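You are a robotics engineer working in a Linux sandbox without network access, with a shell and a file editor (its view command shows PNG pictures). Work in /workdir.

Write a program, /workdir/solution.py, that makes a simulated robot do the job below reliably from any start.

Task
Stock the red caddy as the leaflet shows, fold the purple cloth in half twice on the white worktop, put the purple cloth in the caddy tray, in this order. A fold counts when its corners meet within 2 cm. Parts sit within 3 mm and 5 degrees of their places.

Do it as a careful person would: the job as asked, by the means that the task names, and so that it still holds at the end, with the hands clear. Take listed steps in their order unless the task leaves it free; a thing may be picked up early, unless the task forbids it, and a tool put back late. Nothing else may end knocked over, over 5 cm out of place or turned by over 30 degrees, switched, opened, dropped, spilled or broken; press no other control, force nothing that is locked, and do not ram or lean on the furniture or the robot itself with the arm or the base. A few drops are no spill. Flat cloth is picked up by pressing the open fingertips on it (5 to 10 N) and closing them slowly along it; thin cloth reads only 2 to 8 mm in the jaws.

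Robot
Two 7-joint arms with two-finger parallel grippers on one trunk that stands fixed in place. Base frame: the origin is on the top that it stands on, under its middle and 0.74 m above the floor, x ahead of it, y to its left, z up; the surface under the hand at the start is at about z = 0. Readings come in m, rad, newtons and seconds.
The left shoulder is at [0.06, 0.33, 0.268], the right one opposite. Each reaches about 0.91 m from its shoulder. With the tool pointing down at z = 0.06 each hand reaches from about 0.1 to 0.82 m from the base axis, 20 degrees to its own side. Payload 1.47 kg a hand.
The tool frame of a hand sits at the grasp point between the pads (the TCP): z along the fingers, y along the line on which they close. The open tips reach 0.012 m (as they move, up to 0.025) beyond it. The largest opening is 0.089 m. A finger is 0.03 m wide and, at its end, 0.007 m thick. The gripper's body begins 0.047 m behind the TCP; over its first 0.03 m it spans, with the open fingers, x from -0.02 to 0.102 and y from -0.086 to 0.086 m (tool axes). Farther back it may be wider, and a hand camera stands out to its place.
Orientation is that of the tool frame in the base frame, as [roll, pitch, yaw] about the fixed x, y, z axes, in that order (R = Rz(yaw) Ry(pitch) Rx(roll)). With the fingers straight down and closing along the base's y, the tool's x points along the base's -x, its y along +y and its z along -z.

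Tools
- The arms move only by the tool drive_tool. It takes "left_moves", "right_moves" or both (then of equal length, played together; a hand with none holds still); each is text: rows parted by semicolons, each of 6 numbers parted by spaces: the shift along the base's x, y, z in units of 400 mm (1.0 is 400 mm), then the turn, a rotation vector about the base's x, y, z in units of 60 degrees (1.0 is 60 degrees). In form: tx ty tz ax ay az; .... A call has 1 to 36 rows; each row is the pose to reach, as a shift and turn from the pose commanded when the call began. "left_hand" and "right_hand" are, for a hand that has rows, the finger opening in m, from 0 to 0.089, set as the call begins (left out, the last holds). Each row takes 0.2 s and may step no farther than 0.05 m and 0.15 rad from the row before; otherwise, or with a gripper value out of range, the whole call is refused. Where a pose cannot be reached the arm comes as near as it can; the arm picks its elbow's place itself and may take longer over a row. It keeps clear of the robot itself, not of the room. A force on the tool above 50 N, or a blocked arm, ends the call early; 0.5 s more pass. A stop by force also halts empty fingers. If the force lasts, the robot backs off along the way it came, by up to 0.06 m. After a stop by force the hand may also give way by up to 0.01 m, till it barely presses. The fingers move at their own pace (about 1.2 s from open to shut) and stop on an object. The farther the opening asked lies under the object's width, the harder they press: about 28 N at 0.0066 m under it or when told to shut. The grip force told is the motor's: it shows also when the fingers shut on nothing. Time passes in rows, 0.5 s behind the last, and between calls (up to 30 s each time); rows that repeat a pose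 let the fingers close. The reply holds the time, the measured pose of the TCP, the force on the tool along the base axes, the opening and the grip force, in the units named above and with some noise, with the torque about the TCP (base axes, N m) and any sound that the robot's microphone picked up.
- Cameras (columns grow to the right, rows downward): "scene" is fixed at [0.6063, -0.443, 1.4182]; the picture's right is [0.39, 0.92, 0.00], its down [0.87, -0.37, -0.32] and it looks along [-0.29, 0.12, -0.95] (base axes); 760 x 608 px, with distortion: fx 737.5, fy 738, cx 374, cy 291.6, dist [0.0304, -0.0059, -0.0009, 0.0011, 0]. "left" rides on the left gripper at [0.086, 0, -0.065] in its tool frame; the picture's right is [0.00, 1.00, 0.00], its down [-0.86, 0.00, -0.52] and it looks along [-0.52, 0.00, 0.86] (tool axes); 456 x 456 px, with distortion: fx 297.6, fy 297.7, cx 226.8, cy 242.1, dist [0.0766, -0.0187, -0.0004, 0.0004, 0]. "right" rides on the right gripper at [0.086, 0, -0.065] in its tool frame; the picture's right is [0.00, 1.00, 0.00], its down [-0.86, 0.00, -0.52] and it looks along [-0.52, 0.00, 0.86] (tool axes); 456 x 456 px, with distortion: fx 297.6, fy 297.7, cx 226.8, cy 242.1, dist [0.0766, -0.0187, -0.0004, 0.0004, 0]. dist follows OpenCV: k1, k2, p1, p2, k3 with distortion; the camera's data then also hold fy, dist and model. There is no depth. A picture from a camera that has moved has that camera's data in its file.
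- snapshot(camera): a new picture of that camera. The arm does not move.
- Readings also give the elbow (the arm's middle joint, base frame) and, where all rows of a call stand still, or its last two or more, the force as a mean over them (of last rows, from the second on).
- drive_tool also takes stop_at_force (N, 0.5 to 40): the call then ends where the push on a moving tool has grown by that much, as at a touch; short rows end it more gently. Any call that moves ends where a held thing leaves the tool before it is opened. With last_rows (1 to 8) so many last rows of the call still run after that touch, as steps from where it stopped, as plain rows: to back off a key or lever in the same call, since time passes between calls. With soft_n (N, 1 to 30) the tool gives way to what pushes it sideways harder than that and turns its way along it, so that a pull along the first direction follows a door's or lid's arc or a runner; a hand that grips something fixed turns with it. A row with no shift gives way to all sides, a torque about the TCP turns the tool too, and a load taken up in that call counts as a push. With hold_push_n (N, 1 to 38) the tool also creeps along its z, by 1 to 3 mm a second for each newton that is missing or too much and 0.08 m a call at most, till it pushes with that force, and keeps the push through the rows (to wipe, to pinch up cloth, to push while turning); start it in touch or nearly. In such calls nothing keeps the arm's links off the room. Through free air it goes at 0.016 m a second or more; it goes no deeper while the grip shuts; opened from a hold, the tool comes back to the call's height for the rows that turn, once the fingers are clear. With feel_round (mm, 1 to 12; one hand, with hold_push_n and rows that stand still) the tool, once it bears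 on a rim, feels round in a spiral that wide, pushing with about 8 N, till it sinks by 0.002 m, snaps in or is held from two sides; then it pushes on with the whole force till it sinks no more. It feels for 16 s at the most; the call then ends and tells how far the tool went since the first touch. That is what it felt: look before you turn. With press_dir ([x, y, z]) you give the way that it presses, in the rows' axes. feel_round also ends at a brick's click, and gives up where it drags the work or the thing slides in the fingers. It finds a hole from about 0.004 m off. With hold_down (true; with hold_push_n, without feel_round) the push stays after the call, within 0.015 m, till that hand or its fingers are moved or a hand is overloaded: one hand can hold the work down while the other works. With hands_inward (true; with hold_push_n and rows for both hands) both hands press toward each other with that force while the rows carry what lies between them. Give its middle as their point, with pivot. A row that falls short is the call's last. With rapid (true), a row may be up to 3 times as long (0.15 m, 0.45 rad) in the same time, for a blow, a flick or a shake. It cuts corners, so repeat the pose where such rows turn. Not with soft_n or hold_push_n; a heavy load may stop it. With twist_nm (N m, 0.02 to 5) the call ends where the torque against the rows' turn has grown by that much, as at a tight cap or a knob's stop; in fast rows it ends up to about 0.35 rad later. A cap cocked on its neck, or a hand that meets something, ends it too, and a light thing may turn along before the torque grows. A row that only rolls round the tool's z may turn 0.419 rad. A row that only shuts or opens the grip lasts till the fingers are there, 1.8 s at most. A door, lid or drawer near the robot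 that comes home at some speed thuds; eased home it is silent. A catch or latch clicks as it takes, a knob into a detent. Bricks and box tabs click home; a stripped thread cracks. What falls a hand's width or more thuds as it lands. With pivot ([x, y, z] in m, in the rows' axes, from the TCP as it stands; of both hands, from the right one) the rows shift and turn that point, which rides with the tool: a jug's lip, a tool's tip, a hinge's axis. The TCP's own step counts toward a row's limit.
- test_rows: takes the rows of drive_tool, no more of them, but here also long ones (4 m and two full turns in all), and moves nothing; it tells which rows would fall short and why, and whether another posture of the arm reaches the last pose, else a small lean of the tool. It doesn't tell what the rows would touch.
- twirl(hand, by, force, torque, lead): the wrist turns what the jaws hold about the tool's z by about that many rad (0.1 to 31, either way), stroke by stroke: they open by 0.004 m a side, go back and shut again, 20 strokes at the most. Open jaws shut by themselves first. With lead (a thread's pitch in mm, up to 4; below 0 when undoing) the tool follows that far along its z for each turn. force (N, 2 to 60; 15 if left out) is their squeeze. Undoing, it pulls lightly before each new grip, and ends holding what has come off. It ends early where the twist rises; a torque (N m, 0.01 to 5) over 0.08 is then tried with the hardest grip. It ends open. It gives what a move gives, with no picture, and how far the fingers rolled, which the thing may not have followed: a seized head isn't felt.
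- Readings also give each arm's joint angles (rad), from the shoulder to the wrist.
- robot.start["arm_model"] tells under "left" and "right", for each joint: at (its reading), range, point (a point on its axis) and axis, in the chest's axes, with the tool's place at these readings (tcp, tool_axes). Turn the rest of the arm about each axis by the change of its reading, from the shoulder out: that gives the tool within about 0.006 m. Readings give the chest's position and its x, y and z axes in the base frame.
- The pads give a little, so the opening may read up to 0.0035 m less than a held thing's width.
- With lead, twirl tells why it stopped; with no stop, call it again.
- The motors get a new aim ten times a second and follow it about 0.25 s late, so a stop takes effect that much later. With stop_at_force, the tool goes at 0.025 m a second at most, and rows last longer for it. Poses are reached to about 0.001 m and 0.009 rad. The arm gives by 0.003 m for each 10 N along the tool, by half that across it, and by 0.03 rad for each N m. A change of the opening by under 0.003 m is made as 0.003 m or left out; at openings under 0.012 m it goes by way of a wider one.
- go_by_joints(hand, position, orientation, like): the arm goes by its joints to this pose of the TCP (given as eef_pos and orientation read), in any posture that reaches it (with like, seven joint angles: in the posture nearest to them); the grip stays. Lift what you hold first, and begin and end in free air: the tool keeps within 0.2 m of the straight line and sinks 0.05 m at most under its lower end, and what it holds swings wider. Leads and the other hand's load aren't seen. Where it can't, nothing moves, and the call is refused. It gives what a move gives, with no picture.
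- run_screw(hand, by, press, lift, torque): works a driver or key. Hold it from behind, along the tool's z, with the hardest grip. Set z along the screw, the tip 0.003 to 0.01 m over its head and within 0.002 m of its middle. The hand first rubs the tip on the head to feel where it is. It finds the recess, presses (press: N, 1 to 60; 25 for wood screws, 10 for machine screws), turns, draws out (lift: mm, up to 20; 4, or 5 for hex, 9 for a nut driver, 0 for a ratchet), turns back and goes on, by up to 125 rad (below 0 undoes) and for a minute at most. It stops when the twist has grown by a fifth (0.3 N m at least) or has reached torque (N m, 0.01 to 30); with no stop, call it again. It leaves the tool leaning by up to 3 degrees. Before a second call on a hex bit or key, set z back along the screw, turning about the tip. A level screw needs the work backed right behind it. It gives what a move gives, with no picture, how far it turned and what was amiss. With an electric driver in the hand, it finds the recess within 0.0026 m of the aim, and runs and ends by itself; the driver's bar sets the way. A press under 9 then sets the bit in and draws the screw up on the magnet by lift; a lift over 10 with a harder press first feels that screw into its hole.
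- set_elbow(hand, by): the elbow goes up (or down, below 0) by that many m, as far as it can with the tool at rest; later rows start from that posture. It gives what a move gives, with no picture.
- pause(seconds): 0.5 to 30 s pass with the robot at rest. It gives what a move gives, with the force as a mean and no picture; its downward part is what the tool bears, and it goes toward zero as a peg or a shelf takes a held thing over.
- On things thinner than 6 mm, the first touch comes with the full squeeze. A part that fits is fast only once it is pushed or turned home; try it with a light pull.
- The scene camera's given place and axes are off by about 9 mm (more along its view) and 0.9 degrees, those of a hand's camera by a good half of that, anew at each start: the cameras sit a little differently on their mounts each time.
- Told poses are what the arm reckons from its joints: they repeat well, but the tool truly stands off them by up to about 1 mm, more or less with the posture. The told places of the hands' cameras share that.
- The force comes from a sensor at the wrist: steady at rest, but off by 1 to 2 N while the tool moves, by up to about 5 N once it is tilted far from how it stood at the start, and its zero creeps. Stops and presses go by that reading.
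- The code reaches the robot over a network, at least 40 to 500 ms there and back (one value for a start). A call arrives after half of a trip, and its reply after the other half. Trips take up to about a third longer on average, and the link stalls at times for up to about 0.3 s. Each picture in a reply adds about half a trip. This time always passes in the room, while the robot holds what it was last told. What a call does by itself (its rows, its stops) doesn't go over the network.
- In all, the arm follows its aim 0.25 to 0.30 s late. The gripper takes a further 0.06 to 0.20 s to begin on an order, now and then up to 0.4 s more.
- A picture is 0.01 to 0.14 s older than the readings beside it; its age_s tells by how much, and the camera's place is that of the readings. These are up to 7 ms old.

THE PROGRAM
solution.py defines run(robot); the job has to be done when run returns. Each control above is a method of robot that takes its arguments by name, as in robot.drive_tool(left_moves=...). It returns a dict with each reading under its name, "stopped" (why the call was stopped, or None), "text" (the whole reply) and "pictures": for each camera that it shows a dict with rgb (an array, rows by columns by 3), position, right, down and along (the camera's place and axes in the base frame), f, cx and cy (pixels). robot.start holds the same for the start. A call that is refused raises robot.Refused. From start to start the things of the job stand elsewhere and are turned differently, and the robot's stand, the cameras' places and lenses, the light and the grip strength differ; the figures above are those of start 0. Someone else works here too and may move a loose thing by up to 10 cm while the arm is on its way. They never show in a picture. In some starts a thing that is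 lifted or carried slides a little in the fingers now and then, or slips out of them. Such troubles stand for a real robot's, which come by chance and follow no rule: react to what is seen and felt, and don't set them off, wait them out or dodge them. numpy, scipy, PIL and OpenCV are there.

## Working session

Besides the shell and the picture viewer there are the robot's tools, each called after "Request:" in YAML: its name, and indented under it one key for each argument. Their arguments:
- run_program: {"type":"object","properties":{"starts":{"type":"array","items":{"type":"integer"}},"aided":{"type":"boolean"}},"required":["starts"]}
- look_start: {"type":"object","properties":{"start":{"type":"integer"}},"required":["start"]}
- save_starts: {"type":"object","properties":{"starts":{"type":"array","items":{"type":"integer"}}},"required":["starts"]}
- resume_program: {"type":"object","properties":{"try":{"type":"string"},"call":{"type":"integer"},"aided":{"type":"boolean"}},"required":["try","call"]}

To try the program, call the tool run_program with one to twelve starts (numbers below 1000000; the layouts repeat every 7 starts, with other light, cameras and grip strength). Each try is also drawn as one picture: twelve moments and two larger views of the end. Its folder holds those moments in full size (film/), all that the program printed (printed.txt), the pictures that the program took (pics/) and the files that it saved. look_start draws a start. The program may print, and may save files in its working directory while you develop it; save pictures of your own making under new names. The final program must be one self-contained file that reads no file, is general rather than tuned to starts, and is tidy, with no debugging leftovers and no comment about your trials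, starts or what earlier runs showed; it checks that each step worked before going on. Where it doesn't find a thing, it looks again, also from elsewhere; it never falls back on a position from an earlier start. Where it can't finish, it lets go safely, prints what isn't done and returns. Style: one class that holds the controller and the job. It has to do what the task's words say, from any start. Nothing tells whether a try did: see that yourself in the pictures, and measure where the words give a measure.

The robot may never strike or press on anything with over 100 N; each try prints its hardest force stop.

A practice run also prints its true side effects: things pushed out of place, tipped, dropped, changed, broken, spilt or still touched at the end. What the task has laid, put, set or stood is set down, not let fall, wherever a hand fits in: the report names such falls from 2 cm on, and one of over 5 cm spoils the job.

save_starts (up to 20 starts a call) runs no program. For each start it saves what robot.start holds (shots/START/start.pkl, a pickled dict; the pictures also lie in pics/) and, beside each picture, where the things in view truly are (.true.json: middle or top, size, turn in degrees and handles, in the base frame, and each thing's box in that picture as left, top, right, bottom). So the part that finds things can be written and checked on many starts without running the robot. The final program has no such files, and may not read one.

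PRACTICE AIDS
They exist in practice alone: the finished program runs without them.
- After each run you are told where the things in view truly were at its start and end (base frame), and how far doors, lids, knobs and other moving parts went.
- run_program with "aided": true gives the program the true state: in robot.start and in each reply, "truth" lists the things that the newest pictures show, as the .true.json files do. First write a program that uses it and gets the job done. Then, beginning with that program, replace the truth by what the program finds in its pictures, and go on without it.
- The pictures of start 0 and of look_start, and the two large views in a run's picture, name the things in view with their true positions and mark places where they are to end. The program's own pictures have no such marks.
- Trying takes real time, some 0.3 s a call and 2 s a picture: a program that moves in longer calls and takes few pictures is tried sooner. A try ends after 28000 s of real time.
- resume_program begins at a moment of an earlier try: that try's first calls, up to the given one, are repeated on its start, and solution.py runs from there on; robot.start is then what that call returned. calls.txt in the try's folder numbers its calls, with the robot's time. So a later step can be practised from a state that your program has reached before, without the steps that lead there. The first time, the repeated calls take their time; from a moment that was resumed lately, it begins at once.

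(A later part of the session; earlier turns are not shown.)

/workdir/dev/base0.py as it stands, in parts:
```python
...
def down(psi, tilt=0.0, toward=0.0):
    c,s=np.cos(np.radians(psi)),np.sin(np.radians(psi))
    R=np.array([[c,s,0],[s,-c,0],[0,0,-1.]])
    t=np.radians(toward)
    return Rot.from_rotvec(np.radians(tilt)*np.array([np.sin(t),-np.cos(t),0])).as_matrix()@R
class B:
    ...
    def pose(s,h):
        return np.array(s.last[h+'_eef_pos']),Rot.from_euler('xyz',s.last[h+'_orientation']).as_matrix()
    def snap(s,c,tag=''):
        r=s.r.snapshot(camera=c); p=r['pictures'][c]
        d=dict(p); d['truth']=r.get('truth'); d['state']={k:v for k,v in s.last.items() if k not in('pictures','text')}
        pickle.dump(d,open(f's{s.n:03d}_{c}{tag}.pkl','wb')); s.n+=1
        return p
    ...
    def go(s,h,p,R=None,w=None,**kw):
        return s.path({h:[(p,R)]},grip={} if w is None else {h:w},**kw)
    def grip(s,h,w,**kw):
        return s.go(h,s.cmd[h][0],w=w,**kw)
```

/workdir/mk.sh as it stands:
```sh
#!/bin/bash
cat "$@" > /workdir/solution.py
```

View /workdir/runs/003_start5/film.png

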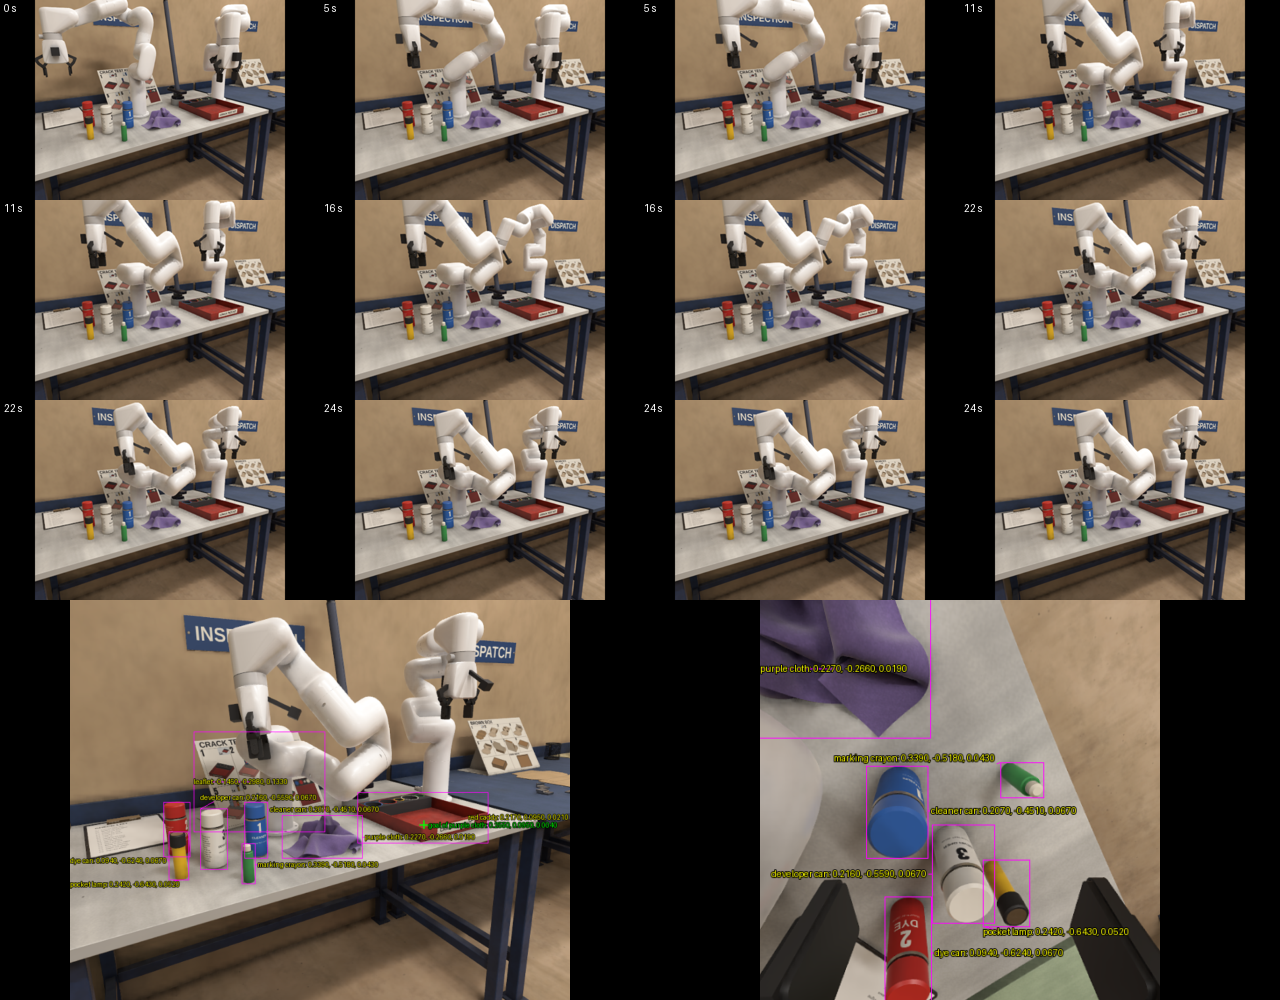

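```bash
cd /workdir; cat > dev/mont.py <<'EOF'
import sys,glob
from PIL import Image, ImageDraw
out=sys.argv[1]; cols=int(sys.argv[2]); sc=float(sys.argv[3]); fs=sys.argv[4:]
ims=[Image.open(f).convert('RGB') for f in fs]
ims=[i.resize((int(i.width*sc),int(i.height*sc)),Image.LANCZOS) for i in ims]
w=max(i.width for i in ims); h=max(i.height for i in ims)
W=Image.new('RGB',(w*cols,h*((len(ims)+cols-1)//cols)))
for j,i in enumerate(ims):
    ImageDraw.Draw(i).text((3,3),fs[j].split('/')[-1],fill=(0,255,0))
    W.paste(i,((j%cols)*w,(j//cols)*h))
W.save(out)
EOF
cd runs/003_start5/pics; python3 /workdir/dev/mont.py /workdir/v/a.png 2 1.6 010_left.png 013_left.png 015_left.png 002_right.png
```

```text
(no output)
```

View /workdir/v/a.png

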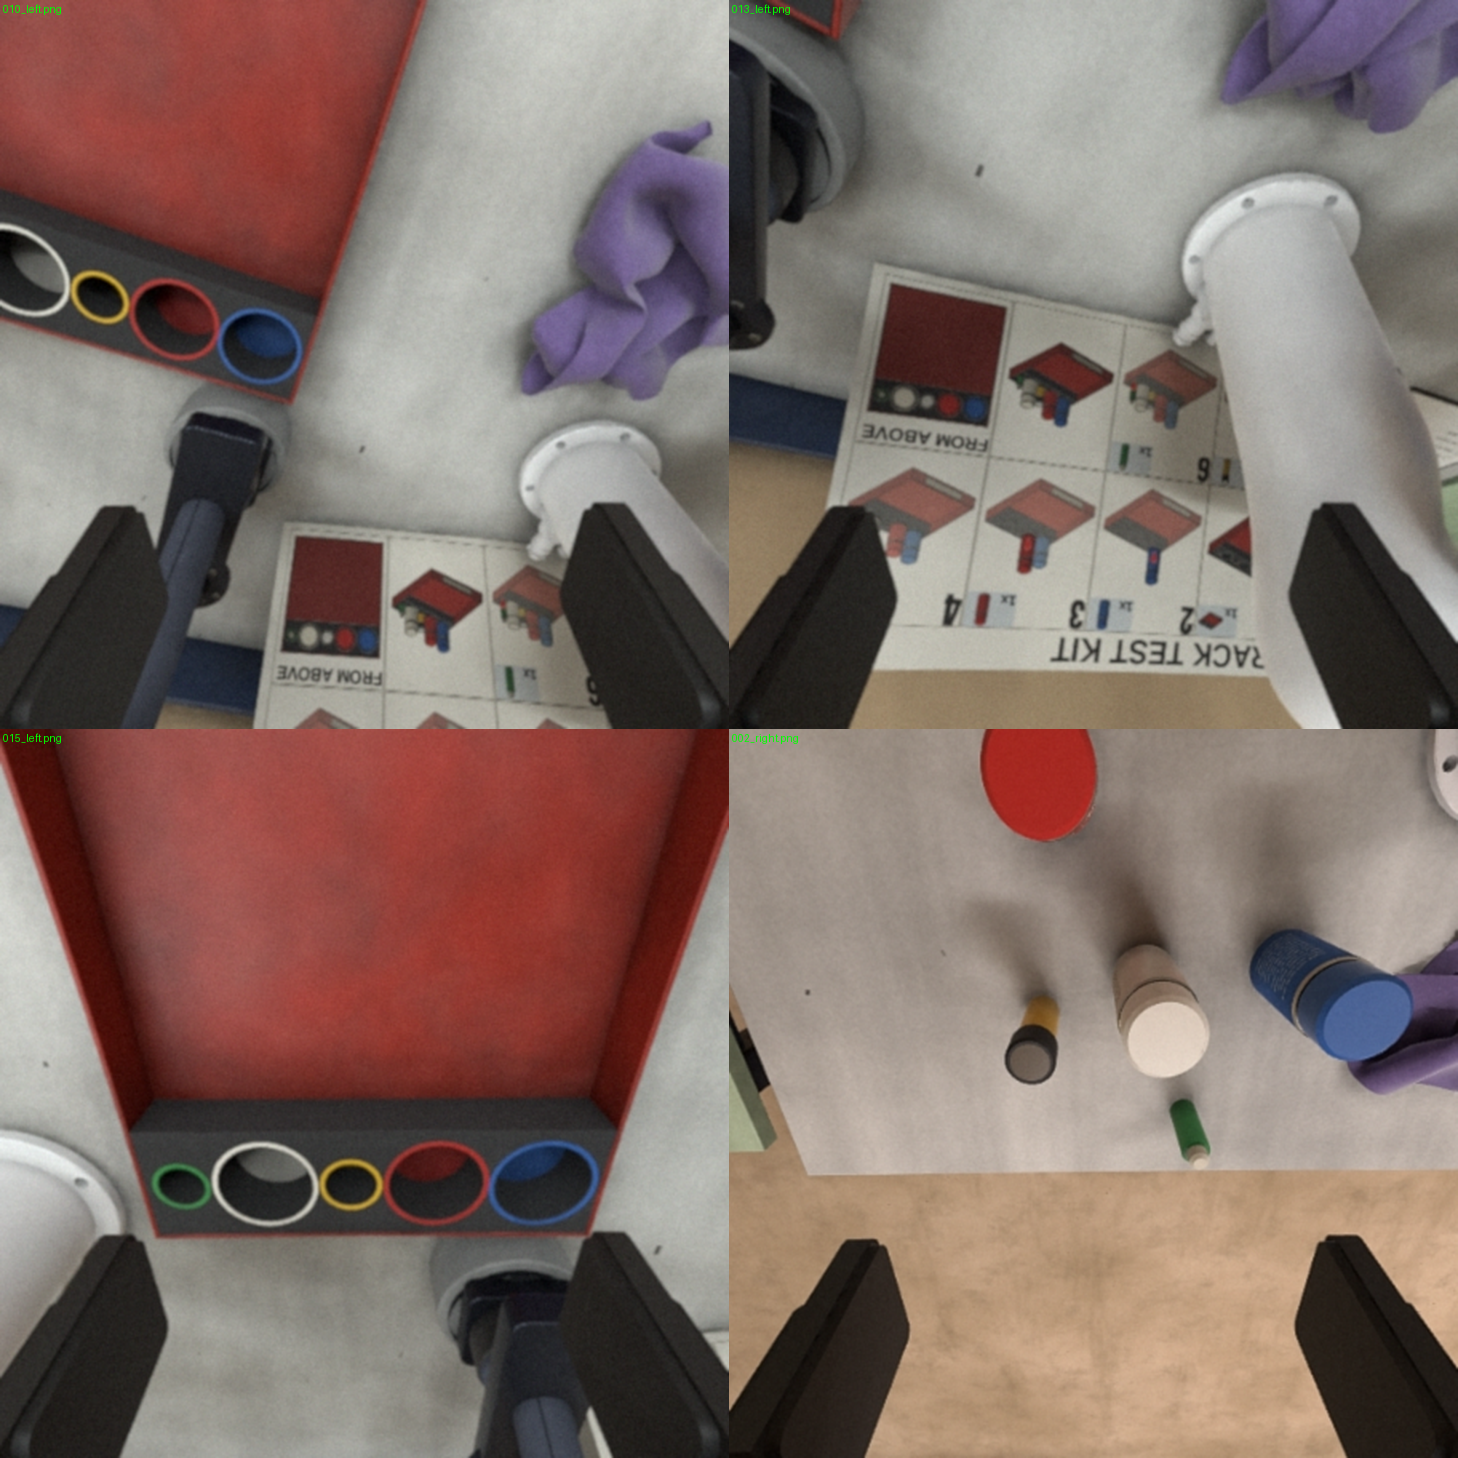

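```bash
cd /workdir; cat > dev/kin.py <<'EOF'
class Kin:
    def __init__(s,model,chest):
        s.at=np.array(model['at']); s.rng=np.array(model['range'])
        s.pt=np.array(model['point'])+chest; s.ax=np.array(model['axis'],float); s.ax/=np.linalg.norm(s.ax,axis=1)[:,None]
        s.tcp=np.array(model['tcp'])+chest; s.R=Rot.from_matrix(np.array(model['tool_axes']).T).as_matrix()
        s.sign=np.sign(s.ax[0,2])
    def fk(s,q):
        R=np.eye(3); t=np.zeros(3); P=[];A=[]
        for i in range(7):
            p=R@s.pt[i]+t; a=R@s.ax[i]; P.append(p);A.append(a)
            Q=cv2.Rodrigues(a*(q[i]-s.at[i]))[0]
            R=Q@R; t=Q@(t-p)+p
        return R@s.tcp+t,R@s.R,np.array(P),np.array(A)
    def ik(s,p,R,q0=None):
        p=np.array(p,float)
        w=p-0.247*R[:,2]-s.pt[0]; az=np.arctan2(w[1],w[0])
        if q0 is None:
            q=np.array([az*s.sign,-0.3,0,2.0,0,1.4,0.])
            psi=np.arctan2(R[1,0],R[0,0]); q[6]=((az-psi)*s.sign+np.pi)%(2*np.pi)-np.pi
        else: q=np.array(q0,float)
        for it in range(60):
            t,Q,P,A=s.fk(q)
            e=np.r_[p-t,0.3*cv2.Rodrigues(R@Q.T)[0].ravel(),-0.3*q[2]]
            if np.linalg.norm(e)<1e-4: break
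            J=np.vstack([np.cross(A,t-P).T,0.3*A.T,0.3*np.eye(7)[2]])
            d=np.linalg.solve(J.T@J+1e-4*np.eye(7),J.T@e)
            q=np.clip(q+d*min(1,0.5/np.abs(d).max()),s.rng[:,0],s.rng[:,1])
        return q,np.linalg.norm(e)
EOF
cat > /tmp/t.py <<'EOF'
exec(open('dev/base0.py').read()); exec(open('dev/kin.py').read())
d=pickle.load(open('shots/5/start.pkl','rb'))
K={h:Kin(d['arm_model'][h],np.array(d['chest position'])) for h in('left','right')}
print(K['right'].fk([-2.309, -0.967, 0.819, 2.164, 0.649, 1.721, 3.06])[:2])
print(K['left'].fk([0.483, -0.129, 0.737, 2.054, 0.564, 1.169, 1.518])[:2])
for z in [0.015,0.11,0.25]:
  for r in [0.1,0.128,0.16,0.2,0.25,0.3]:
    for t in [0,20,40]:
        q,e=K['right'].ik([0.06+r,-0.33,z],down(0,t,0)); print(z,r,t,q,round(e,4), down(0,t,0)[:,2])
for y in [-0.25,-0.3,-0.35,-0.4,-0.45,-0.5,-0.55]:
    for t in [0,20,45,60]:
        q,e=K['left'].ik([0.3,y,0.015],down(-80,t,105)); print(y,t,q,round(e,4))
EOF
python3 /tmp/t.py
```

```text
(array([ 0.2508, -0.6002,  0.3288]), array([[-0.0019,  1.    , -0.0046],
       [ 1.    ,  0.0019,  0.0012],
       [ 0.0012, -0.0046, -1.    ]]))
(array([ 0.12  , -0.1402,  0.2805]), array([[ 0.7867,  0.4974, -0.3656],
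       [ 0.4518, -0.8675, -0.2082],
       [-0.4207, -0.0014, -0.9072]]))
0.015 0.1 0 [ 0.0012 -2.0246 -0.      3.1591  0.0002  2.0528  0.0011] 0.1443 [ 0.  0. -1.]
0.015 0.1 20 [ 0.3347 -2.0246  0.0001  3.1591 -0.1241  2.3486  0.2358] 0.2671 [ 0.342   0.     -0.9397]
0.015 0.1 40 [ 3.0543 -2.0246  0.0002  3.1591  0.0154  2.91    3.0543] 0.1945 [ 0.6428  0.     -0.766 ]
0.015 0.128 0 [ 0.001  -2.0246 -0.      3.1591  0.0002  1.8518  0.0009] 0.1632 [ 0.  0. -1.]
0.015 0.128 20 [ 0.0045 -2.0246 -0.      3.1591 -0.0017  2.1728  0.0031] 0.2268 [ 0.342   0.     -0.9397]
0.015 0.128 40 [ 3.0543 -2.0246  0.0001  3.1591 -0.0028  3.0517  3.0543] 0.231 [ 0.6428  0.     -0.766 ]
0.015 0.16 0 [ 0.0007 -0.9649  0.      3.1591  0.0001  0.7213  0.0007] 0.1477 [ 0.  0. -1.]
0.015 0.16 20 [ 0.0019 -2.0246 -0.      3.1591 -0.0005  1.9459  0.0014] 0.1858 [ 0.342   0.     -0.9397]
0.015 0.16 40 [ 3.0543 -2.0246  0.0001  3.1591 -0.0253  3.1067  3.0543] 0.243 [ 0.6428  0.     -0.766 ]
0.015 0.2 0 [ 0.0005 -0.3939  0.      3.1591  0.      0.3422  0.0006] 0.0232 [ 0.  0. -1.]
0.015 0.2 20 [ 0.0011 -2.0246 -0.      3.1591 -0.0002  1.64    0.0009] 0.1902 [ 0.342   0.     -0.9397]
0.015 0.2 40 [ 0.0061 -2.0246 -0.      3.1591 -0.0041  1.9881  0.0029] 0.2791 [ 0.6428  0.     -0.766 ]
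0.015 0.25 0 [ 0.0004 -0.1835  0.      3.023  -0.0001  0.3021  0.0005] 0.0 [ 0.  0. -1.]
0.015 0.25 20 [ 0.0013 -0.143   0.      3.1591  0.0015 -0.3348 -0.0002] 0.0745 [ 0.342   0.     -0.9397]
0.015 0.25 40 [ 0.0015 -2.0246 -0.      3.1591 -0.0007  1.5314  0.001 ] 0.2267 [ 0.6428  0.     -0.766 ]
0.015 0.3 0 [ 0.0003 -0.0327  0.      2.8549 -0.0001  0.3196  0.0005] 0.0 [ 0.  0. -1.]
0.015 0.3 20 [ 0.0009  0.0089  0.      3.0987  0.0012 -0.315  -0.0003] 0.0 [ 0.342   0.     -0.9397]
0.015 0.3 40 [ 0.0009  0.5773  0.      3.138   0.0007 -1.2717  0.0004] 0.0 [ 0.6428  0.     -0.766 ]
0.11 0.1 0 [ 0.0011 -2.0246  0.      3.1591  0.0002  1.8621  0.001 ] 0.0729 [ 0.  0. -1.]
0.11 0.1 20 [ 0.1654 -2.0246  0.      3.1591 -0.0642  2.1857  0.1198] 0.1785 [ 0.342   0.     -0.9397]
0.11 0.1 40 [ 3.0543 -2.0246  0.0002  3.1591  0.007   2.7451  3.0543] 0.0659 [ 0.6428  0.     -0.766 ]
0.11 0.128 0 [ 0.0009 -1.6522  0.      3.1591  0.0001  1.5239  0.0008] 0.061 [ 0.  0. -1.]
0.11 0.128 20 [ 0.0034 -2.0246 -0.      3.1591 -0.0011  1.9875  0.0026] 0.1227 [ 0.342   0.     -0.9397]
0.11 0.128 40 [ 3.0543 -2.0246  0.0001  3.1591 -0.0072  2.9179  3.0543] 0.1089 [ 0.6428  0.     -0.766 ]
0.11 0.16 0 [ 0.0007 -1.2682  0.      3.1591  0.0001  1.2101  0.0006] 0.0243 [ 0.  0. -1.]
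0.11 0.16 20 [ 0.0016 -2.0246 -0.      3.1591 -0.0004  1.7401  0.0013] 0.0834 [ 0.342   0.     -0.9397]
0.11 0.16 40 [ 3.0543 -2.0246  0.0001  3.1591 -0.0258  3.0761  3.0543] 0.1582 [ 0.6428  0.     -0.766 ]
0.11 0.2 0 [ 0.0005 -0.9243  0.      3.0958  0.0001  0.9702  0.0005] 0.0 [ 0.  0. -1.]
0.11 0.2 20 [ 0.001  -2.0246 -0.      3.1591 -0.0002  1.4645  0.0009] 0.134 [ 0.342   0.     -0.9397]
0.11 0.2 40 [ 0.0036 -2.0246 -0.      3.1591 -0.0022  1.756   0.0023] 0.1689 [ 0.6428  0.     -0.766 ]
0.11 0.25 0 [ 0.0004 -0.6189 -0.      2.9517  0.0001  0.809   0.0004] 0.0 [ 0.  0. -1.]
0.11 0.25 20 [ 0.0006 -1.0692 -0.      3.1591 -0.0002  0.5978  0.0007] 0.0695 [ 0.342   0.     -0.9397]
0.11 0.25 40 [ 0.0012 -2.0246 -0.      3.1591 -0.0006  1.3122  0.001 ] 0.1566 [ 0.6428  0.     -0.766 ]
0.11 0.3 0 [ 0.0003 -0.3908 -0.      2.7976  0.      0.7349  0.0004] 0.0 [ 0.  0. -1.]
0.11 0.3 20 [ 0.0004 -0.6264 -0.      3.0978 -0.0003  0.3212  0.0007] 0.0 [ 0.342   0.     -0.9397]
0.11 0.3 40 [ 0.0008 -2.0246 -0.      3.1591 -0.0004  1.0152  0.0008] 0.2449 [ 0.6428  0.     -0.766 ]
0.25 0.1 0 [ 0.0009 -1.5095 -0.      2.8348  0.0001  1.8163  0.0009] 0.0001 [ 0.  0. -1.]
0.25 0.1 20 [ 0.0081 -2.0044  0.      2.9494 -0.0027  1.8477  0.0069] 0.0 [ 0.342   0.     -0.9397]
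0.25 0.1 40 [ 3.0543 -1.6416  0.0004  2.8682 -0.0037  2.6111  3.0543] 0.0187 [ 0.6428  0.     -0.766 ]
0.25 0.128 0 [ 0.0007 -1.3779 -0.      2.8192  0.0001  1.7004  0.0007] 0.0 [ 0.  0. -1.]
0.25 0.128 20 [ 0.0024 -1.8823  0.      2.9698 -0.0007  1.7052  0.0021] 0.0 [ 0.342   0.     -0.9397]
0.25 0.128 40 [ 3.0543 -1.7626  0.0005  2.8623 -0.0056  2.738   3.0543] 0.0196 [ 0.6428  0.     -0.766 ]
0.25 0.16 0 [ 0.0006 -1.2248  0.      2.7882  0.0001  1.5783  0.0006] 0.0 [ 0.  0. -1.]
0.25 0.16 20 [ 0.0013 -1.7197  0.      2.9765 -0.0003  1.5359  0.0012] 0.0 [ 0.342   0.     -0.9397]
0.25 0.16 40 [ 1.7119 -2.0246  0.0303  3.016  -0.7955  2.2038  1.1901] 0.0694 [ 0.6428  0.     -0.766 ]
0.25 0.2 0 [ 0.0005 -1.0363  0.      2.7317  0.0001  1.4464  0.0005] 0.0 [ 0.  0. -1.]
0.25 0.2 20 [ 0.0008 -1.4947  0.      2.9596 -0.0002  1.3278  0.0008] 0.0001 [ 0.342   0.     -0.9397]
0.25 0.2 40 [ 0.0021 -2.0246 -0.      3.1591 -0.0012  1.3958  0.0018] 0.0273 [ 0.6428  0.     -0.766 ]
0.25 0.25 0 [ 0.0004 -0.8139  0.      2.6374  0.0001  1.3182  0.0004] 0.0 [ 0.  0. -1.]
0.25 0.25 20 [ 0.0006 -1.2073  0.      2.9017 -0.0001  1.0981  0.0006] 0.0 [ 0.342   0.     -0.9397]
0.25 0.25 40 [ 0.0009 -1.7341 -0.      3.1591 -0.0005  0.9933  0.001 ] 0.0159 [ 0.6428  0.     -0.766 ]
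0.25 0.3 0 [ 0.0003 -0.609   0.      2.5213  0.0001  1.2295  0.0003] 0.0001 [ 0.  0. -1.]
0.25 0.3 20 [ 0.0004 -0.941   0.      2.8116 -0.0001  0.922   0.0005] 0.0 [ 0.342   0.     -0.9397]
0.25 0.3 40 [ 0.0005 -1.2966 -0.      3.1119 -0.0004  0.6283  0.0008] 0.0 [ 0.6428  0.     -0.766 ]
-0.25 0 [ 1.1783  0.7973 -0.      1.5122 -0.0002  0.832  -0.2179] 0.0
-0.25 20 [ 1.1937  1.2059 -0.      0.7325 -0.0395  1.5499 -0.1948] 0.0001
-0.25 45 [ 1.2099  1.3934 -0.      0.4476 -0.0708  2.0397 -0.1902] 0.1027
-0.25 60 [ 1.2177  1.4955 -0.0001  0.3433 -0.0848  2.2863 -0.1876] 0.158
-0.3 0 [ 1.2067  0.97    0.      1.1981 -0.0002  0.9735 -0.1895] 0.0
-0.3 20 [ 1.2183  1.3277 -0.      0.5068 -0.03    1.6456 -0.175 ] 0.046
-0.3 45 [ 1.2309  1.4377 -0.0001  0.3618 -0.0556  2.0466 -0.1707] 0.1425
-0.3 60 [ 1.2356  1.5153 -0.0001  0.3007 -0.0623  2.3149 -0.1631] 0.2037
-0.35 0 [ 1.2314  1.2862  0.      0.6159 -0.0001  1.2394 -0.1649] 0.0
-0.35 20 [ 1.2397  1.3583 -0.      0.4485 -0.0225  1.645  -0.1549] 0.0885
-0.35 45 [ 1.2486  1.4611 -0.      0.3195 -0.0398  2.0785 -0.1495] 0.1905
-0.35 60 [ 1.2521  1.5302 -0.      0.2649 -0.0449  2.3328 -0.1437] 0.2482
-0.4 0 [ 1.2531  1.3285  0.      0.5371 -0.0001  1.266  -0.1432] 0.0505
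-0.4 20 [ 1.2591  1.6295 -0.     -0.0524 -0.0163  1.8317 -0.1396] 0.1179
-0.4 45 [ 1.2648  1.479  -0.      0.2836 -0.0275  2.0956 -0.1319] 0.236
-0.4 60 [ 1.2672  1.542  -0.      0.2345 -0.0309  2.3437 -0.1277] 0.2925
-0.45 0 [ 1.2722  1.3608  0.      0.4784 -0.0001  1.2726 -0.1241] 0.0964
-0.45 20 [ 1.2758  1.4135 -0.      0.3559 -0.0099  1.626  -0.1202] 0.1709
-0.45 45 [ 1.2796  1.4936 -0.      0.2529 -0.0174  2.1056 -0.1167] 0.2807
-0.45 60 [ 1.2811  1.5495 -0.      0.2117 -0.0197  2.3469 -0.1142] 0.3366
-0.5 0 [ 1.2892  1.3795  0.      0.4476 -0.0001  1.2513 -0.1071] 0.1383
-0.5 20 [ 1.2911  1.4342 -0.      0.3191 -0.0051  1.6531 -0.105 ] 0.2197
-0.5 45 [ 1.293   1.5033 -0.      0.2308 -0.0091  2.1077 -0.1033] 0.3253
-0.5 60 [ 1.2938  1.5508 -0.      0.2008 -0.0104  2.3404 -0.1026] 0.3808
-0.55 0 [ 1.3045  1.4289  0.      0.3843 -0.0001  1.1698 -0.0918] 0.1706
-0.55 20 [ 1.3049  1.4516 -0.      0.2874 -0.0012  1.6668 -0.0914] 0.2661
-0.55 45 [ 1.3053  1.5078 -0.      0.2184 -0.0022  2.1019 -0.0914] 0.3697
-0.55 60 [ 1.3056  1.5514 -0.      0.1913 -0.0027  2.3307 -0.0926] 0.4247
```

```bash
cd /workdir; sed -i 's/np.array(\[np.sin(t),-np.cos(t),0\])/np.array([-np.sin(t),np.cos(t),0])/' dev/base0.py; cat > /tmp/t.py <<'EOF'
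exec(open('dev/base0.py').read()); exec(open('dev/kin.py').read())
d=pickle.load(open('shots/5/start.pkl','rb'))
K={h:Kin(d['arm_model'][h],np.array(d['chest position'])) for h in('left','right')}
for z in [0.015,0.11,0.25]:
  for r in [0.1,0.128,0.16,0.2,0.25]:
    for t in [0,15,30,45]:
        q,e=K['right'].ik([0.06+r,-0.33,z],down(0,t,0)); print(z,r,t,q[[1,3,5]],round(e,4))
for y in [-0.35,-0.4,-0.45,-0.5,-0.55]:
    for t in [0,20,45,60]:
        q,e=K['left'].ik([0.3,y,0.015],down(-80,t,105)); print(y,t,q,round(e,4))
EOF
python3 /tmp/t.py
```

```text
0.015 0.1 0 [-2.0246  3.1591  2.0528] 0.1443
0.015 0.1 15 [-0.8688  3.1591  0.9414] 0.1085
0.015 0.1 30 [-0.2739  3.0787  0.8606] 0.0
0.015 0.1 45 [0.0457 2.8614 1.02  ] 0.0
0.015 0.128 0 [-2.0246  3.1591  1.8518] 0.1632
0.015 0.128 15 [-0.5243  3.1591  0.7144] 0.0355
0.015 0.128 30 [-0.1723  2.9845  0.8531] 0.0
0.015 0.128 45 [0.1101 2.7668 1.0503] 0.0
0.015 0.16 0 [-0.9649  3.1591  0.7213] 0.1477
0.015 0.16 15 [-0.3449  3.1025  0.6459] 0.0
0.015 0.16 30 [-0.0733  2.8768  0.8618] 0.0
0.015 0.16 45 [0.1808 2.6568 1.0895] 0.0
0.015 0.2 0 [-0.3939  3.1591  0.3422] 0.0232
0.015 0.2 15 [-0.189   2.968   0.6244] 0.0001
0.015 0.2 30 [0.0358 2.7408 0.8887] 0.0
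0.015 0.2 45 [0.2671 2.516  1.144 ] 0.0001
0.015 0.25 0 [-0.1835  3.023   0.3021] 0.0
0.015 0.25 15 [-0.0356  2.7991  0.64  ] 0.0
0.015 0.25 30 [0.1601 2.5665 0.9386] 0.0001
0.015 0.25 45 [0.3757 2.3316 1.2198] 0.0
0.11 0.1 0 [-2.0246  3.1591  1.8621] 0.0729
0.11 0.1 15 [-1.2191  3.1558  1.4668] 0.0
0.11 0.1 30 [-0.7233  2.992   1.3966] 0.0
0.11 0.1 45 [-0.347   2.8292  1.445 ] 0.0
0.11 0.128 0 [-1.6522  3.1591  1.5239] 0.061
0.11 0.128 15 [-0.9935  3.0872  1.3099] 0.0
0.11 0.128 30 [-0.5756  2.9094  1.3315] 0.0
0.11 0.128 45 [-0.2419  2.7377  1.4314] 0.0
0.11 0.16 0 [-1.2682  3.1591  1.2101] 0.0243
0.11 0.16 15 [-0.7832  3.0012  1.1855] 0.0001
0.11 0.16 30 [-0.4312  2.8114  1.2851] 0.0
0.11 0.16 45 [-0.1334  2.6304  1.4301] 0.0
0.11 0.2 0 [-0.9243  3.0958  0.9702] 0.0
0.11 0.2 15 [-0.57    2.885   1.0885] 0.0
0.11 0.2 30 [-0.2756  2.6838  1.2571] 0.0
0.11 0.2 45 [-0.0093  2.4917  1.4447] 0.0
0.11 0.25 0 [-0.6189  2.9517  0.809 ] 0.0
0.11 0.25 15 [-0.3559  2.7309  1.0285] 0.0
0.11 0.25 30 [-0.1059  2.5164  1.2548] 0.0
0.11 0.25 45 [0.1356 2.3095 1.482 ] 0.0
0.25 0.1 0 [-1.5095  2.8348  1.8163] 0.0001
0.25 0.1 15 [-1.1822  2.7444  1.8413] 0.0
0.25 0.1 30 [-0.8846  2.6568  1.8931] 0.0
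0.25 0.1 45 [-0.6113  2.576   1.9625] 0.0
0.25 0.128 0 [-1.3779  2.8192  1.7004] 0.0
0.25 0.128 15 [-1.0553  2.706   1.7528] 0.0
0.25 0.128 30 [-0.7658  2.5987  1.8324] 0.0
0.25 0.128 45 [-0.5017  2.5014  1.9275] 0.0
0.25 0.16 0 [-1.2248  2.7882  1.5783] 0.0
0.25 0.16 15 [-0.9145  2.6519  1.6661] 0.0
0.25 0.16 30 [-0.6366  2.5244  1.7775] 0.0
0.25 0.16 45 [-0.3831  2.4097  1.9005] 0.0
0.25 0.2 0 [-1.0363  2.7317  1.4464] 0.0
0.25 0.2 15 [-0.7466  2.5704  1.5797] 0.0
0.25 0.2 30 [-0.4842  2.4207  1.7289] 0.0
0.25 0.2 45 [-0.2427  2.2859  1.8839] 0.0
0.25 0.25 0 [-0.8139  2.6374  1.3182] 0.0
0.25 0.25 15 [-0.551   2.4504  1.5041] 0.0001
0.25 0.25 30 [-0.3057  2.2752  1.6958] 0.0
0.25 0.25 45 [-0.0753  2.1158  1.8866] 0.0
-0.35 0 [ 1.2314  1.2862  0.      0.6159 -0.0001  1.2394 -0.1649] 0.0
-0.35 20 [ 1.2278  0.9223  0.      1.4156  0.0626  0.4564 -0.2198] 0.0
-0.35 45 [ 1.1599  0.9289  0.0001  1.715  -0.3612 -0.3006  0.153 ] 0.0001
-0.35 60 [ 1.1789  1.0519 -0.      1.7379 -0.1752 -0.6994 -0.0181] 0.0
-0.4 0 [ 1.2531  1.3285  0.      0.5371 -0.0001  1.266  -0.1432] 0.0505
-0.4 20 [ 1.2493  1.1143 -0.      1.0552  0.0347  0.6239 -0.1716] 0.0
-0.4 45 [ 1.153   1.0591  0.0017  1.4144 -0.7358 -0.1556  0.5316] 0.0021
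-0.4 60 [ 1.2137  1.1519  0.      1.5022 -0.1546 -0.5631 -0.0041] 0.0
-0.45 0 [ 1.2722  1.3608  0.      0.4784 -0.0001  1.2726 -0.1241] 0.0964
-0.45 20 [ 1.2692  1.3827  0.      0.5519  0.0173  0.8552 -0.136 ] 0.0156
-0.45 45 [ 1.3041  1.2031  0.0001  1.1448  0.3611  0.0089 -0.452 ] 0.0001
-0.45 60 [ 1.242   1.2902  0.      1.2008 -0.1488 -0.3997  0.0162] 0.0001
-0.5 0 [ 1.2892  1.3795  0.      0.4476 -0.0001  1.2513 -0.1071] 0.1383
-0.5 20 [ 1.2877  1.3219  0.      0.6596  0.0085  0.7994 -0.1129] 0.0634
-0.5 45 [ 1.2885  1.5986  0.      0.3995  0.0409  0.3581 -0.1402] 0.0005
-0.5 60 [ 1.2435  1.5495  0.0015  0.671  -0.3724 -0.1365  0.2478] 0.0026
-0.55 0 [ 1.3045  1.4289  0.      0.3843 -0.0001  1.1698 -0.0918] 0.1706
-0.55 20 [ 1.3041  1.3721  0.      0.5606  0.0016  0.8391 -0.0929] 0.1138
-0.55 45 [ 1.3038  1.7832 -0.      0.0352  0.004   0.5323 -0.0943] 0.0489
-0.55 60 [ 1.3059  1.824  -0.0024  0.1428  0.066   0.1296 -0.1556] 0.0453
```

```bash
cd /workdir; cat >> dev/kin.py <<'EOF'
def rpy(R): return [float(v) for v in Rot.from_matrix(R).as_euler('xyz')]
def look_pose(eye,target,up):
    # tool pose whose camera sits at eye and looks at target; 'up' is the picture's up
    al=np.array(target,float)-eye; al/=np.linalg.norm(al)
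    rt=np.cross(al,up); rt/=np.linalg.norm(rt); dn=np.cross(al,rt)
    C=np.array([[0,1,0],[-0.8556,0,-0.5177],[-0.5177,0,0.8556]])
    R=Rot.from_matrix(np.array([rt,dn,al]).T@C).as_matrix()
    return np.array(eye)-R@[0.086,0,-0.065],R
class B2(B):
    def __init__(s,robot):
        B.__init__(s,robot)
        s.K={h:Kin(robot.start['arm_model'][h],np.array(robot.start['chest position'])) for h in('left','right')} if 'arm_model' in robot.start else {h:Kin(m,np.array([0,0,0.268])) for h,m in MODEL.items()}
    def joints(s,h,p,R):
        q,e=s.K[h].ik(p,R)
        try: s.last=s.r.go_by_joints(hand=h,position=[float(v) for v in p],orientation=rpy(R),like=[float(v) for v in q])
        except s.r.Refused as x: print('REFUSED',x,q,e); return
        s.cmd[h]=s.pose(h)
        print(f"t={s.last['time_s']:.1f} J {h} {np.array(p)} like {q} e {e:.3f} at {s.last[h+'_eef_pos']} q {s.last[h+'_joint angles']} {s.last['stopped']}")
EOF
python3 - <<'EOF'
import pickle
d=pickle.load(open('shots/5/start.pkl','rb'))
open('dev/model.py','w').write('MODEL='+repr(d['arm_model'])+'\n')
EOF
cat > dev/e2.py <<'EOF'
def run(robot):
    b=B2(robot)
    r=robot.test_rows(right_moves='0.1 0.9 -0.6 0 0 0; 0.3 0.9 -0.8 0 0 0;0.5 0.9 -0.8 0 0 0'); print({k:v for k,v in r.items() if k not in('truth','pictures')})
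    b.joints('left',[0.3,0.3,0.3],down(0))
    b.joints('right',[0.2,-0.6,0.33],down(-60))
    b.snap('right')
    b.joints('right',[0.35,-0.3,0.3],down(0))
    b.snap('right')
    p,R=look_pose(np.array([0.40,0.1,0.40]),[0.35,-0.3,0.40],[0,0,1])
    b.joints('left',p,R)
    b.snap('left')
    b.go('right',[0.35,-0.3,0.3],down(0),w=0.0,hold=6)
    b.snap('left'); b.snap('right')
    b.go('right',[0.35,-0.3,0.3],down(-90))
    b.snap('left')
    b.go('right',[0.35,-0.3,0.3],down(-90),w=0.089,hold=6)
    b.snap('left')
    b.go('right',[0.35,-0.3,0.3],down(90),w=0.052)
    b.snap('left'); b.snap('right')
    b.joints('left',[0.35,0.45,0.3],down(0))
    for p,R in [([0.15,0.1,0.22],down(0)),([0.13,0.05,0.2],down(90)),([0.3,0.1,0.22],down(0,-10,0)),([0.22,0.0,0.2],down(-40)),([0.2,0.1,0.15],down(40))]:
        b.joints('right',p,R); b.grip('right',0.089,hold=3); b.snap('right')
    b.snap('scene')
EOF
./mk.sh dev/base0.py dev/model.py dev/kin.py dev/e2.py
```

```text
(no output)
```

Request:
run_program:
  starts: [5]
  aided: true

```text
start 5: the program ran to its end; ended at 52 s after 35 calls; force stops 0; side effects: none; picture: runs/004_start5/film.png
truly, at the start (base frame, m): cleaner can middle [0.207, -0.451, 0.067], turned 92.0 degrees; dye can middle [0.094, -0.624, 0.067], turned 150.0 degrees; developer can middle [0.216, -0.559, 0.067], turned 142.0 degrees; pocket lamp middle [0.242, -0.643, 0.052], turned 64.0 degrees; marking crayon middle [0.339, -0.518, 0.043], turned 58.0 degrees; purple cloth middle [0.227, -0.266, 0.019], its own corners [[0.198, -0.319, 0.001], [0.143, -0.22, 0.001], [0.334, -0.243, 0.001], [0.223, -0.389, 0.002]], 28% lying open; white worktop top [0.044, -0.24, 0.0], turned 90.0 degrees; caddy tray top [0.255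, 0.095, 0.004], turned 90.0 degrees; clipboard middle [-0.148, -0.73, 0.009], turned 94.0 degrees; red caddy middle [0.217, 0.095, 0.021], turned 90.0 degrees
truly, at the end (base frame, m): cleaner can middle [0.207, -0.451, 0.067], turned 92.0 degrees; dye can middle [0.094, -0.624, 0.067], turned 150.0 degrees; developer can middle [0.216, -0.559, 0.067], turned 142.0 degrees; pocket lamp middle [0.242, -0.643, 0.052], turned 64.0 degrees; marking crayon middle [0.339, -0.518, 0.043], turned 58.0 degrees; purple cloth middle [0.227, -0.266, 0.019], its own corners [[0.198, -0.319, 0.001], [0.143, -0.22, 0.001], [0.334, -0.243, 0.001], [0.223, -0.389, 0.002]], 28% lying open; white worktop top [0.044, -0.24, 0.0], turned 90.0 degrees; caddy tray top [0.255, 0.095, 0.004], turned 90.0 degrees; red caddy middle [0.217, 0.095, 0.021], turned 90.0 degrees; lap joint middle [0.232, 0.75, 0.008], turned 95.0 degrees
t=16.2 right to [ 0.35 -0.3   0.3 ] at [0.35, -0.3002, 0.3001] rot_err 0.007 F [-0.3, -0.2, -0.1] w 0.0 q [-0.293, -0.689, 0.288, 2.403, 0.187, 1.405, 1.47] stop None
t=19.9 right to [ 0.35 -0.3   0.3 ] at [0.3499, -0.3001, 0.3004] rot_err 0.008 F [0.1, -0.3, -0.1] w 0.0883 q [-0.293, -0.689, 0.286, 2.402, 0.187, 1.405, 1.468] stop None
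t=25.5 right to [ 0.35 -0.3   0.3 ] at [0.3499, -0.3001, 0.3006] rot_err 0.005 F [-0.1, -0.2, 0.0] w 0.0516 q [0.476, -0.677, -0.274, 2.395, -0.173, 1.412, -1.283] stop None
t=27.7 J left [0.35 0.45 0.3 ] like [-0.3927 -0.5671  0.      2.3505 -0.      1.3582 -0.3927] e 0.000 at [0.35, 0.4504, 0.2999] q [-0.394, -0.565, -0.002, 2.349, 0.002, 1.358, -0.396] None
t=31.8 J right [0.15 0.1  0.22] like [ 1.3644 -0.0893 -0.      2.1648 -0.      1.0663  1.3645] e 0.000 at [0.1498, 0.0997, 0.22] q [1.25, -0.091, 0.112, 2.166, 0.01, 1.066, 1.356] None
t=34.0 right to [0.1498 0.0997 0.22  ] at [0.1502, 0.0996, 0.22] rot_err 0.003 F [0.0, 0.0, -0.4] w 0.0883 q [1.25, -0.091, 0.112, 2.166, 0.01, 1.066, 1.354] stop None
t=37.0 J right [0.13 0.05 0.2 ] like [ 1.3887 -0.245  -0.      2.3817  0.      1.005  -0.1821] e 0.000 at [0.1298, 0.0499, 0.2002] q [1.335, -0.246, 0.051, 2.382, 0.014, 1.005, -0.197] None
t=38.6 right to [0.1298 0.0499 0.2002] at [0.1298, 0.05, 0.2002] rot_err 0.001 F [0.1, -0.1, -0.2] w 0.0883 q [1.335, -0.246, 0.052, 2.381, 0.014, 1.007, -0.195] stop None
t=41.4 J right [0.3  0.1  0.22] like [ 1.1244  0.0299  0.      2.0545 -0.1886  0.9896  1.2228] e 0.000 at [0.3009, 0.0999, 0.2196] q [1.072, 0.03, 0.051, 2.056, -0.187, 0.988, 1.225] None
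t=43.0 right to [0.3009 0.0999 0.2196] at [0.3005, 0.1, 0.2198] rot_err 0.002 F [-0.1, -0.1, -0.1] w 0.0883 q [1.072, 0.03, 0.052, 2.056, -0.187, 0.986, 1.223] stop None
t=45.1 J right [0.22 0.   0.2 ] like [ 1.1193 -0.3139  0.      2.4443  0.      1.0113  1.8175] e 0.000 at [0.2199, -0.0005, 0.1995] q [1.103, -0.318, 0.016, 2.449, 0.009, 1.007, 1.81] None
t=46.7 right to [ 0.2199 -0.0005  0.1995] at [0.2204, -0.0002, 0.2002] rot_err 0.004 F [0.1, 0.1, 0.0] w 0.0883 q [1.101, -0.316, 0.016, 2.445, 0.007, 1.011, 1.81] stop None
t=49.4 J right [0.2  0.1  0.15] like [ 1.2561  0.0415 -0.      2.2307 -0.      0.8695  0.558 ] e 0.000 at [0.2002, 0.0998, 0.1495] q [1.215, 0.042, 0.042, 2.231, -0.002, 0.869, 0.56] None
t=51.0 right to [0.2002 0.0998 0.1495] at [0.1995, 0.0998, 0.1503] rot_err 0.003 F [-0.1, -0.4, -0.2] w 0.0883 q [1.216, 0.038, 0.042, 2.236, -0.005, 0.866, 0.565] stop None
```

```bash
cd /workdir; head -c 2500 runs/004_start5/printed.txt; cd runs/004_start5/pics; python3 /workdir/dev/mont.py /workdir/v/a.png 4 0.9 $(ls *.png | grep -v ^000 | grep -v scene)
```

```text
{'stopped': None, 'text': "right hand would fall short: row 1, 2, 3 (row 1: the arm would meet the robot's body; short by 0.14 m and 0.0 rad; another posture of the arm reaches the last pose)", 'right hand would fall short': "row 1, 2, 3 (row 1: the arm would meet the robot's body; short by 0.14 m and 0.0 rad; another posture of the arm reaches the last pose)"}
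t=3.9 J left [0.3 0.3 0.3] like [ 0.1237 -0.837  -0.      2.5058 -0.      1.4728  0.1236] e 0.000 at [0.2996, 0.3002, 0.3002] q [0.115, -0.84, 0.007, 2.506, 0.005, 1.473, 0.12] None
t=6.7 J right [ 0.2  -0.6   0.33] like [-1.0923 -0.5964  0.      2.2845  0.0001  1.4535 -0.0451] e 0.000 at [0.1999, -0.5995, 0.3303] q [-1.047, -0.597, -0.033, 2.285, -0.017, 1.456, -0.026] None
t=9.3 J right [ 0.35 -0.3   0.3 ] like [ 0.1034 -0.6491  0.      2.4036  0.0001  1.3872  0.1034] e 0.000 at [0.35, -0.2998, 0.2994] q [0.099, -0.649, 0.007, 2.405, -0.002, 1.386, 0.106] None
REFUSED it found no way there; nothing moved [ 0.3709  0.6753  0.0002  2.1523 -1.1629 -1.6581  0.3374] 0.14028581100420337
t=12.4 right to [ 0.35 -0.3   0.3 ] at [0.3498, -0.3, 0.3008] rot_err 0.009 F [-0.2, -0.4, -0.1] w 0.0 q [0.099, -0.648, -0.003, 2.402, 0.007, 1.389, 0.096] stop None
t=16.2 right to [ 0.35 -0.3   0.3 ] at [0.35, -0.3002, 0.3001] rot_err 0.007 F [-0.3, -0.2, -0.1] w 0.0 q [-0.293, -0.689, 0.288, 2.403, 0.187, 1.405, 1.47] stop None
t=19.9 right to [ 0.35 -0.3   0.3 ] at [0.3499, -0.3001, 0.3004] rot_err 0.008 F [0.1, -0.3, -0.1] w 0.0883 q [-0.293, -0.689, 0.286, 2.402, 0.187, 1.405, 1.468] stop None
t=25.5 right to [ 0.35 -0.3   0.3 ] at [0.3499, -0.3001, 0.3006] rot_err 0.005 F [-0.1, -0.2, 0.0] w 0.0516 q [0.476, -0.677, -0.274, 2.395, -0.173, 1.412, -1.283] stop None
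t=27.7 J left [0.35 0.45 0.3 ] like [-0.3927 -0.5671  0.      2.3505 -0.      1.3582 -0.3927] e 0.000 at [0.35, 0.4504, 0.2999] q [-0.394, -0.565, -0.002, 2.349, 0.002, 1.358, -0.396] None
t=31.8 J right [0.15 0.1  0.22] like [ 1.3644 -0.0893 -0.      2.1648 -0.      1.0663  1.3645] e 0.000 at [0.1498, 0.0997, 0.22] q [1.25, -0.091, 0.112, 2.166, 0.01, 1.066, 1.356] None
t=34.0 right to [0.1498 0.0997 0.22  ] at [0.1502, 0.0996, 0.22] rot_err 0.003 F [0.0, 0.0, -0.4] w 0.0883 q [1.25, -0.091, 0.112, 2.166, 0.01, 1.066, 1.354] stop None
t=37.0 J right [0.13 0.05 0.2 ] like [ 1.3887 -0.245  -0.      2.3817  0.      1.005  -0.1821] e 0.000 at [0.1298, 0.0499, 0.2002] q [1.335, -0.246, 0.051, 2.382, 0.014, 1.005, -0.197] None
t=38.6 right to [0.1298 0.0499 0
```

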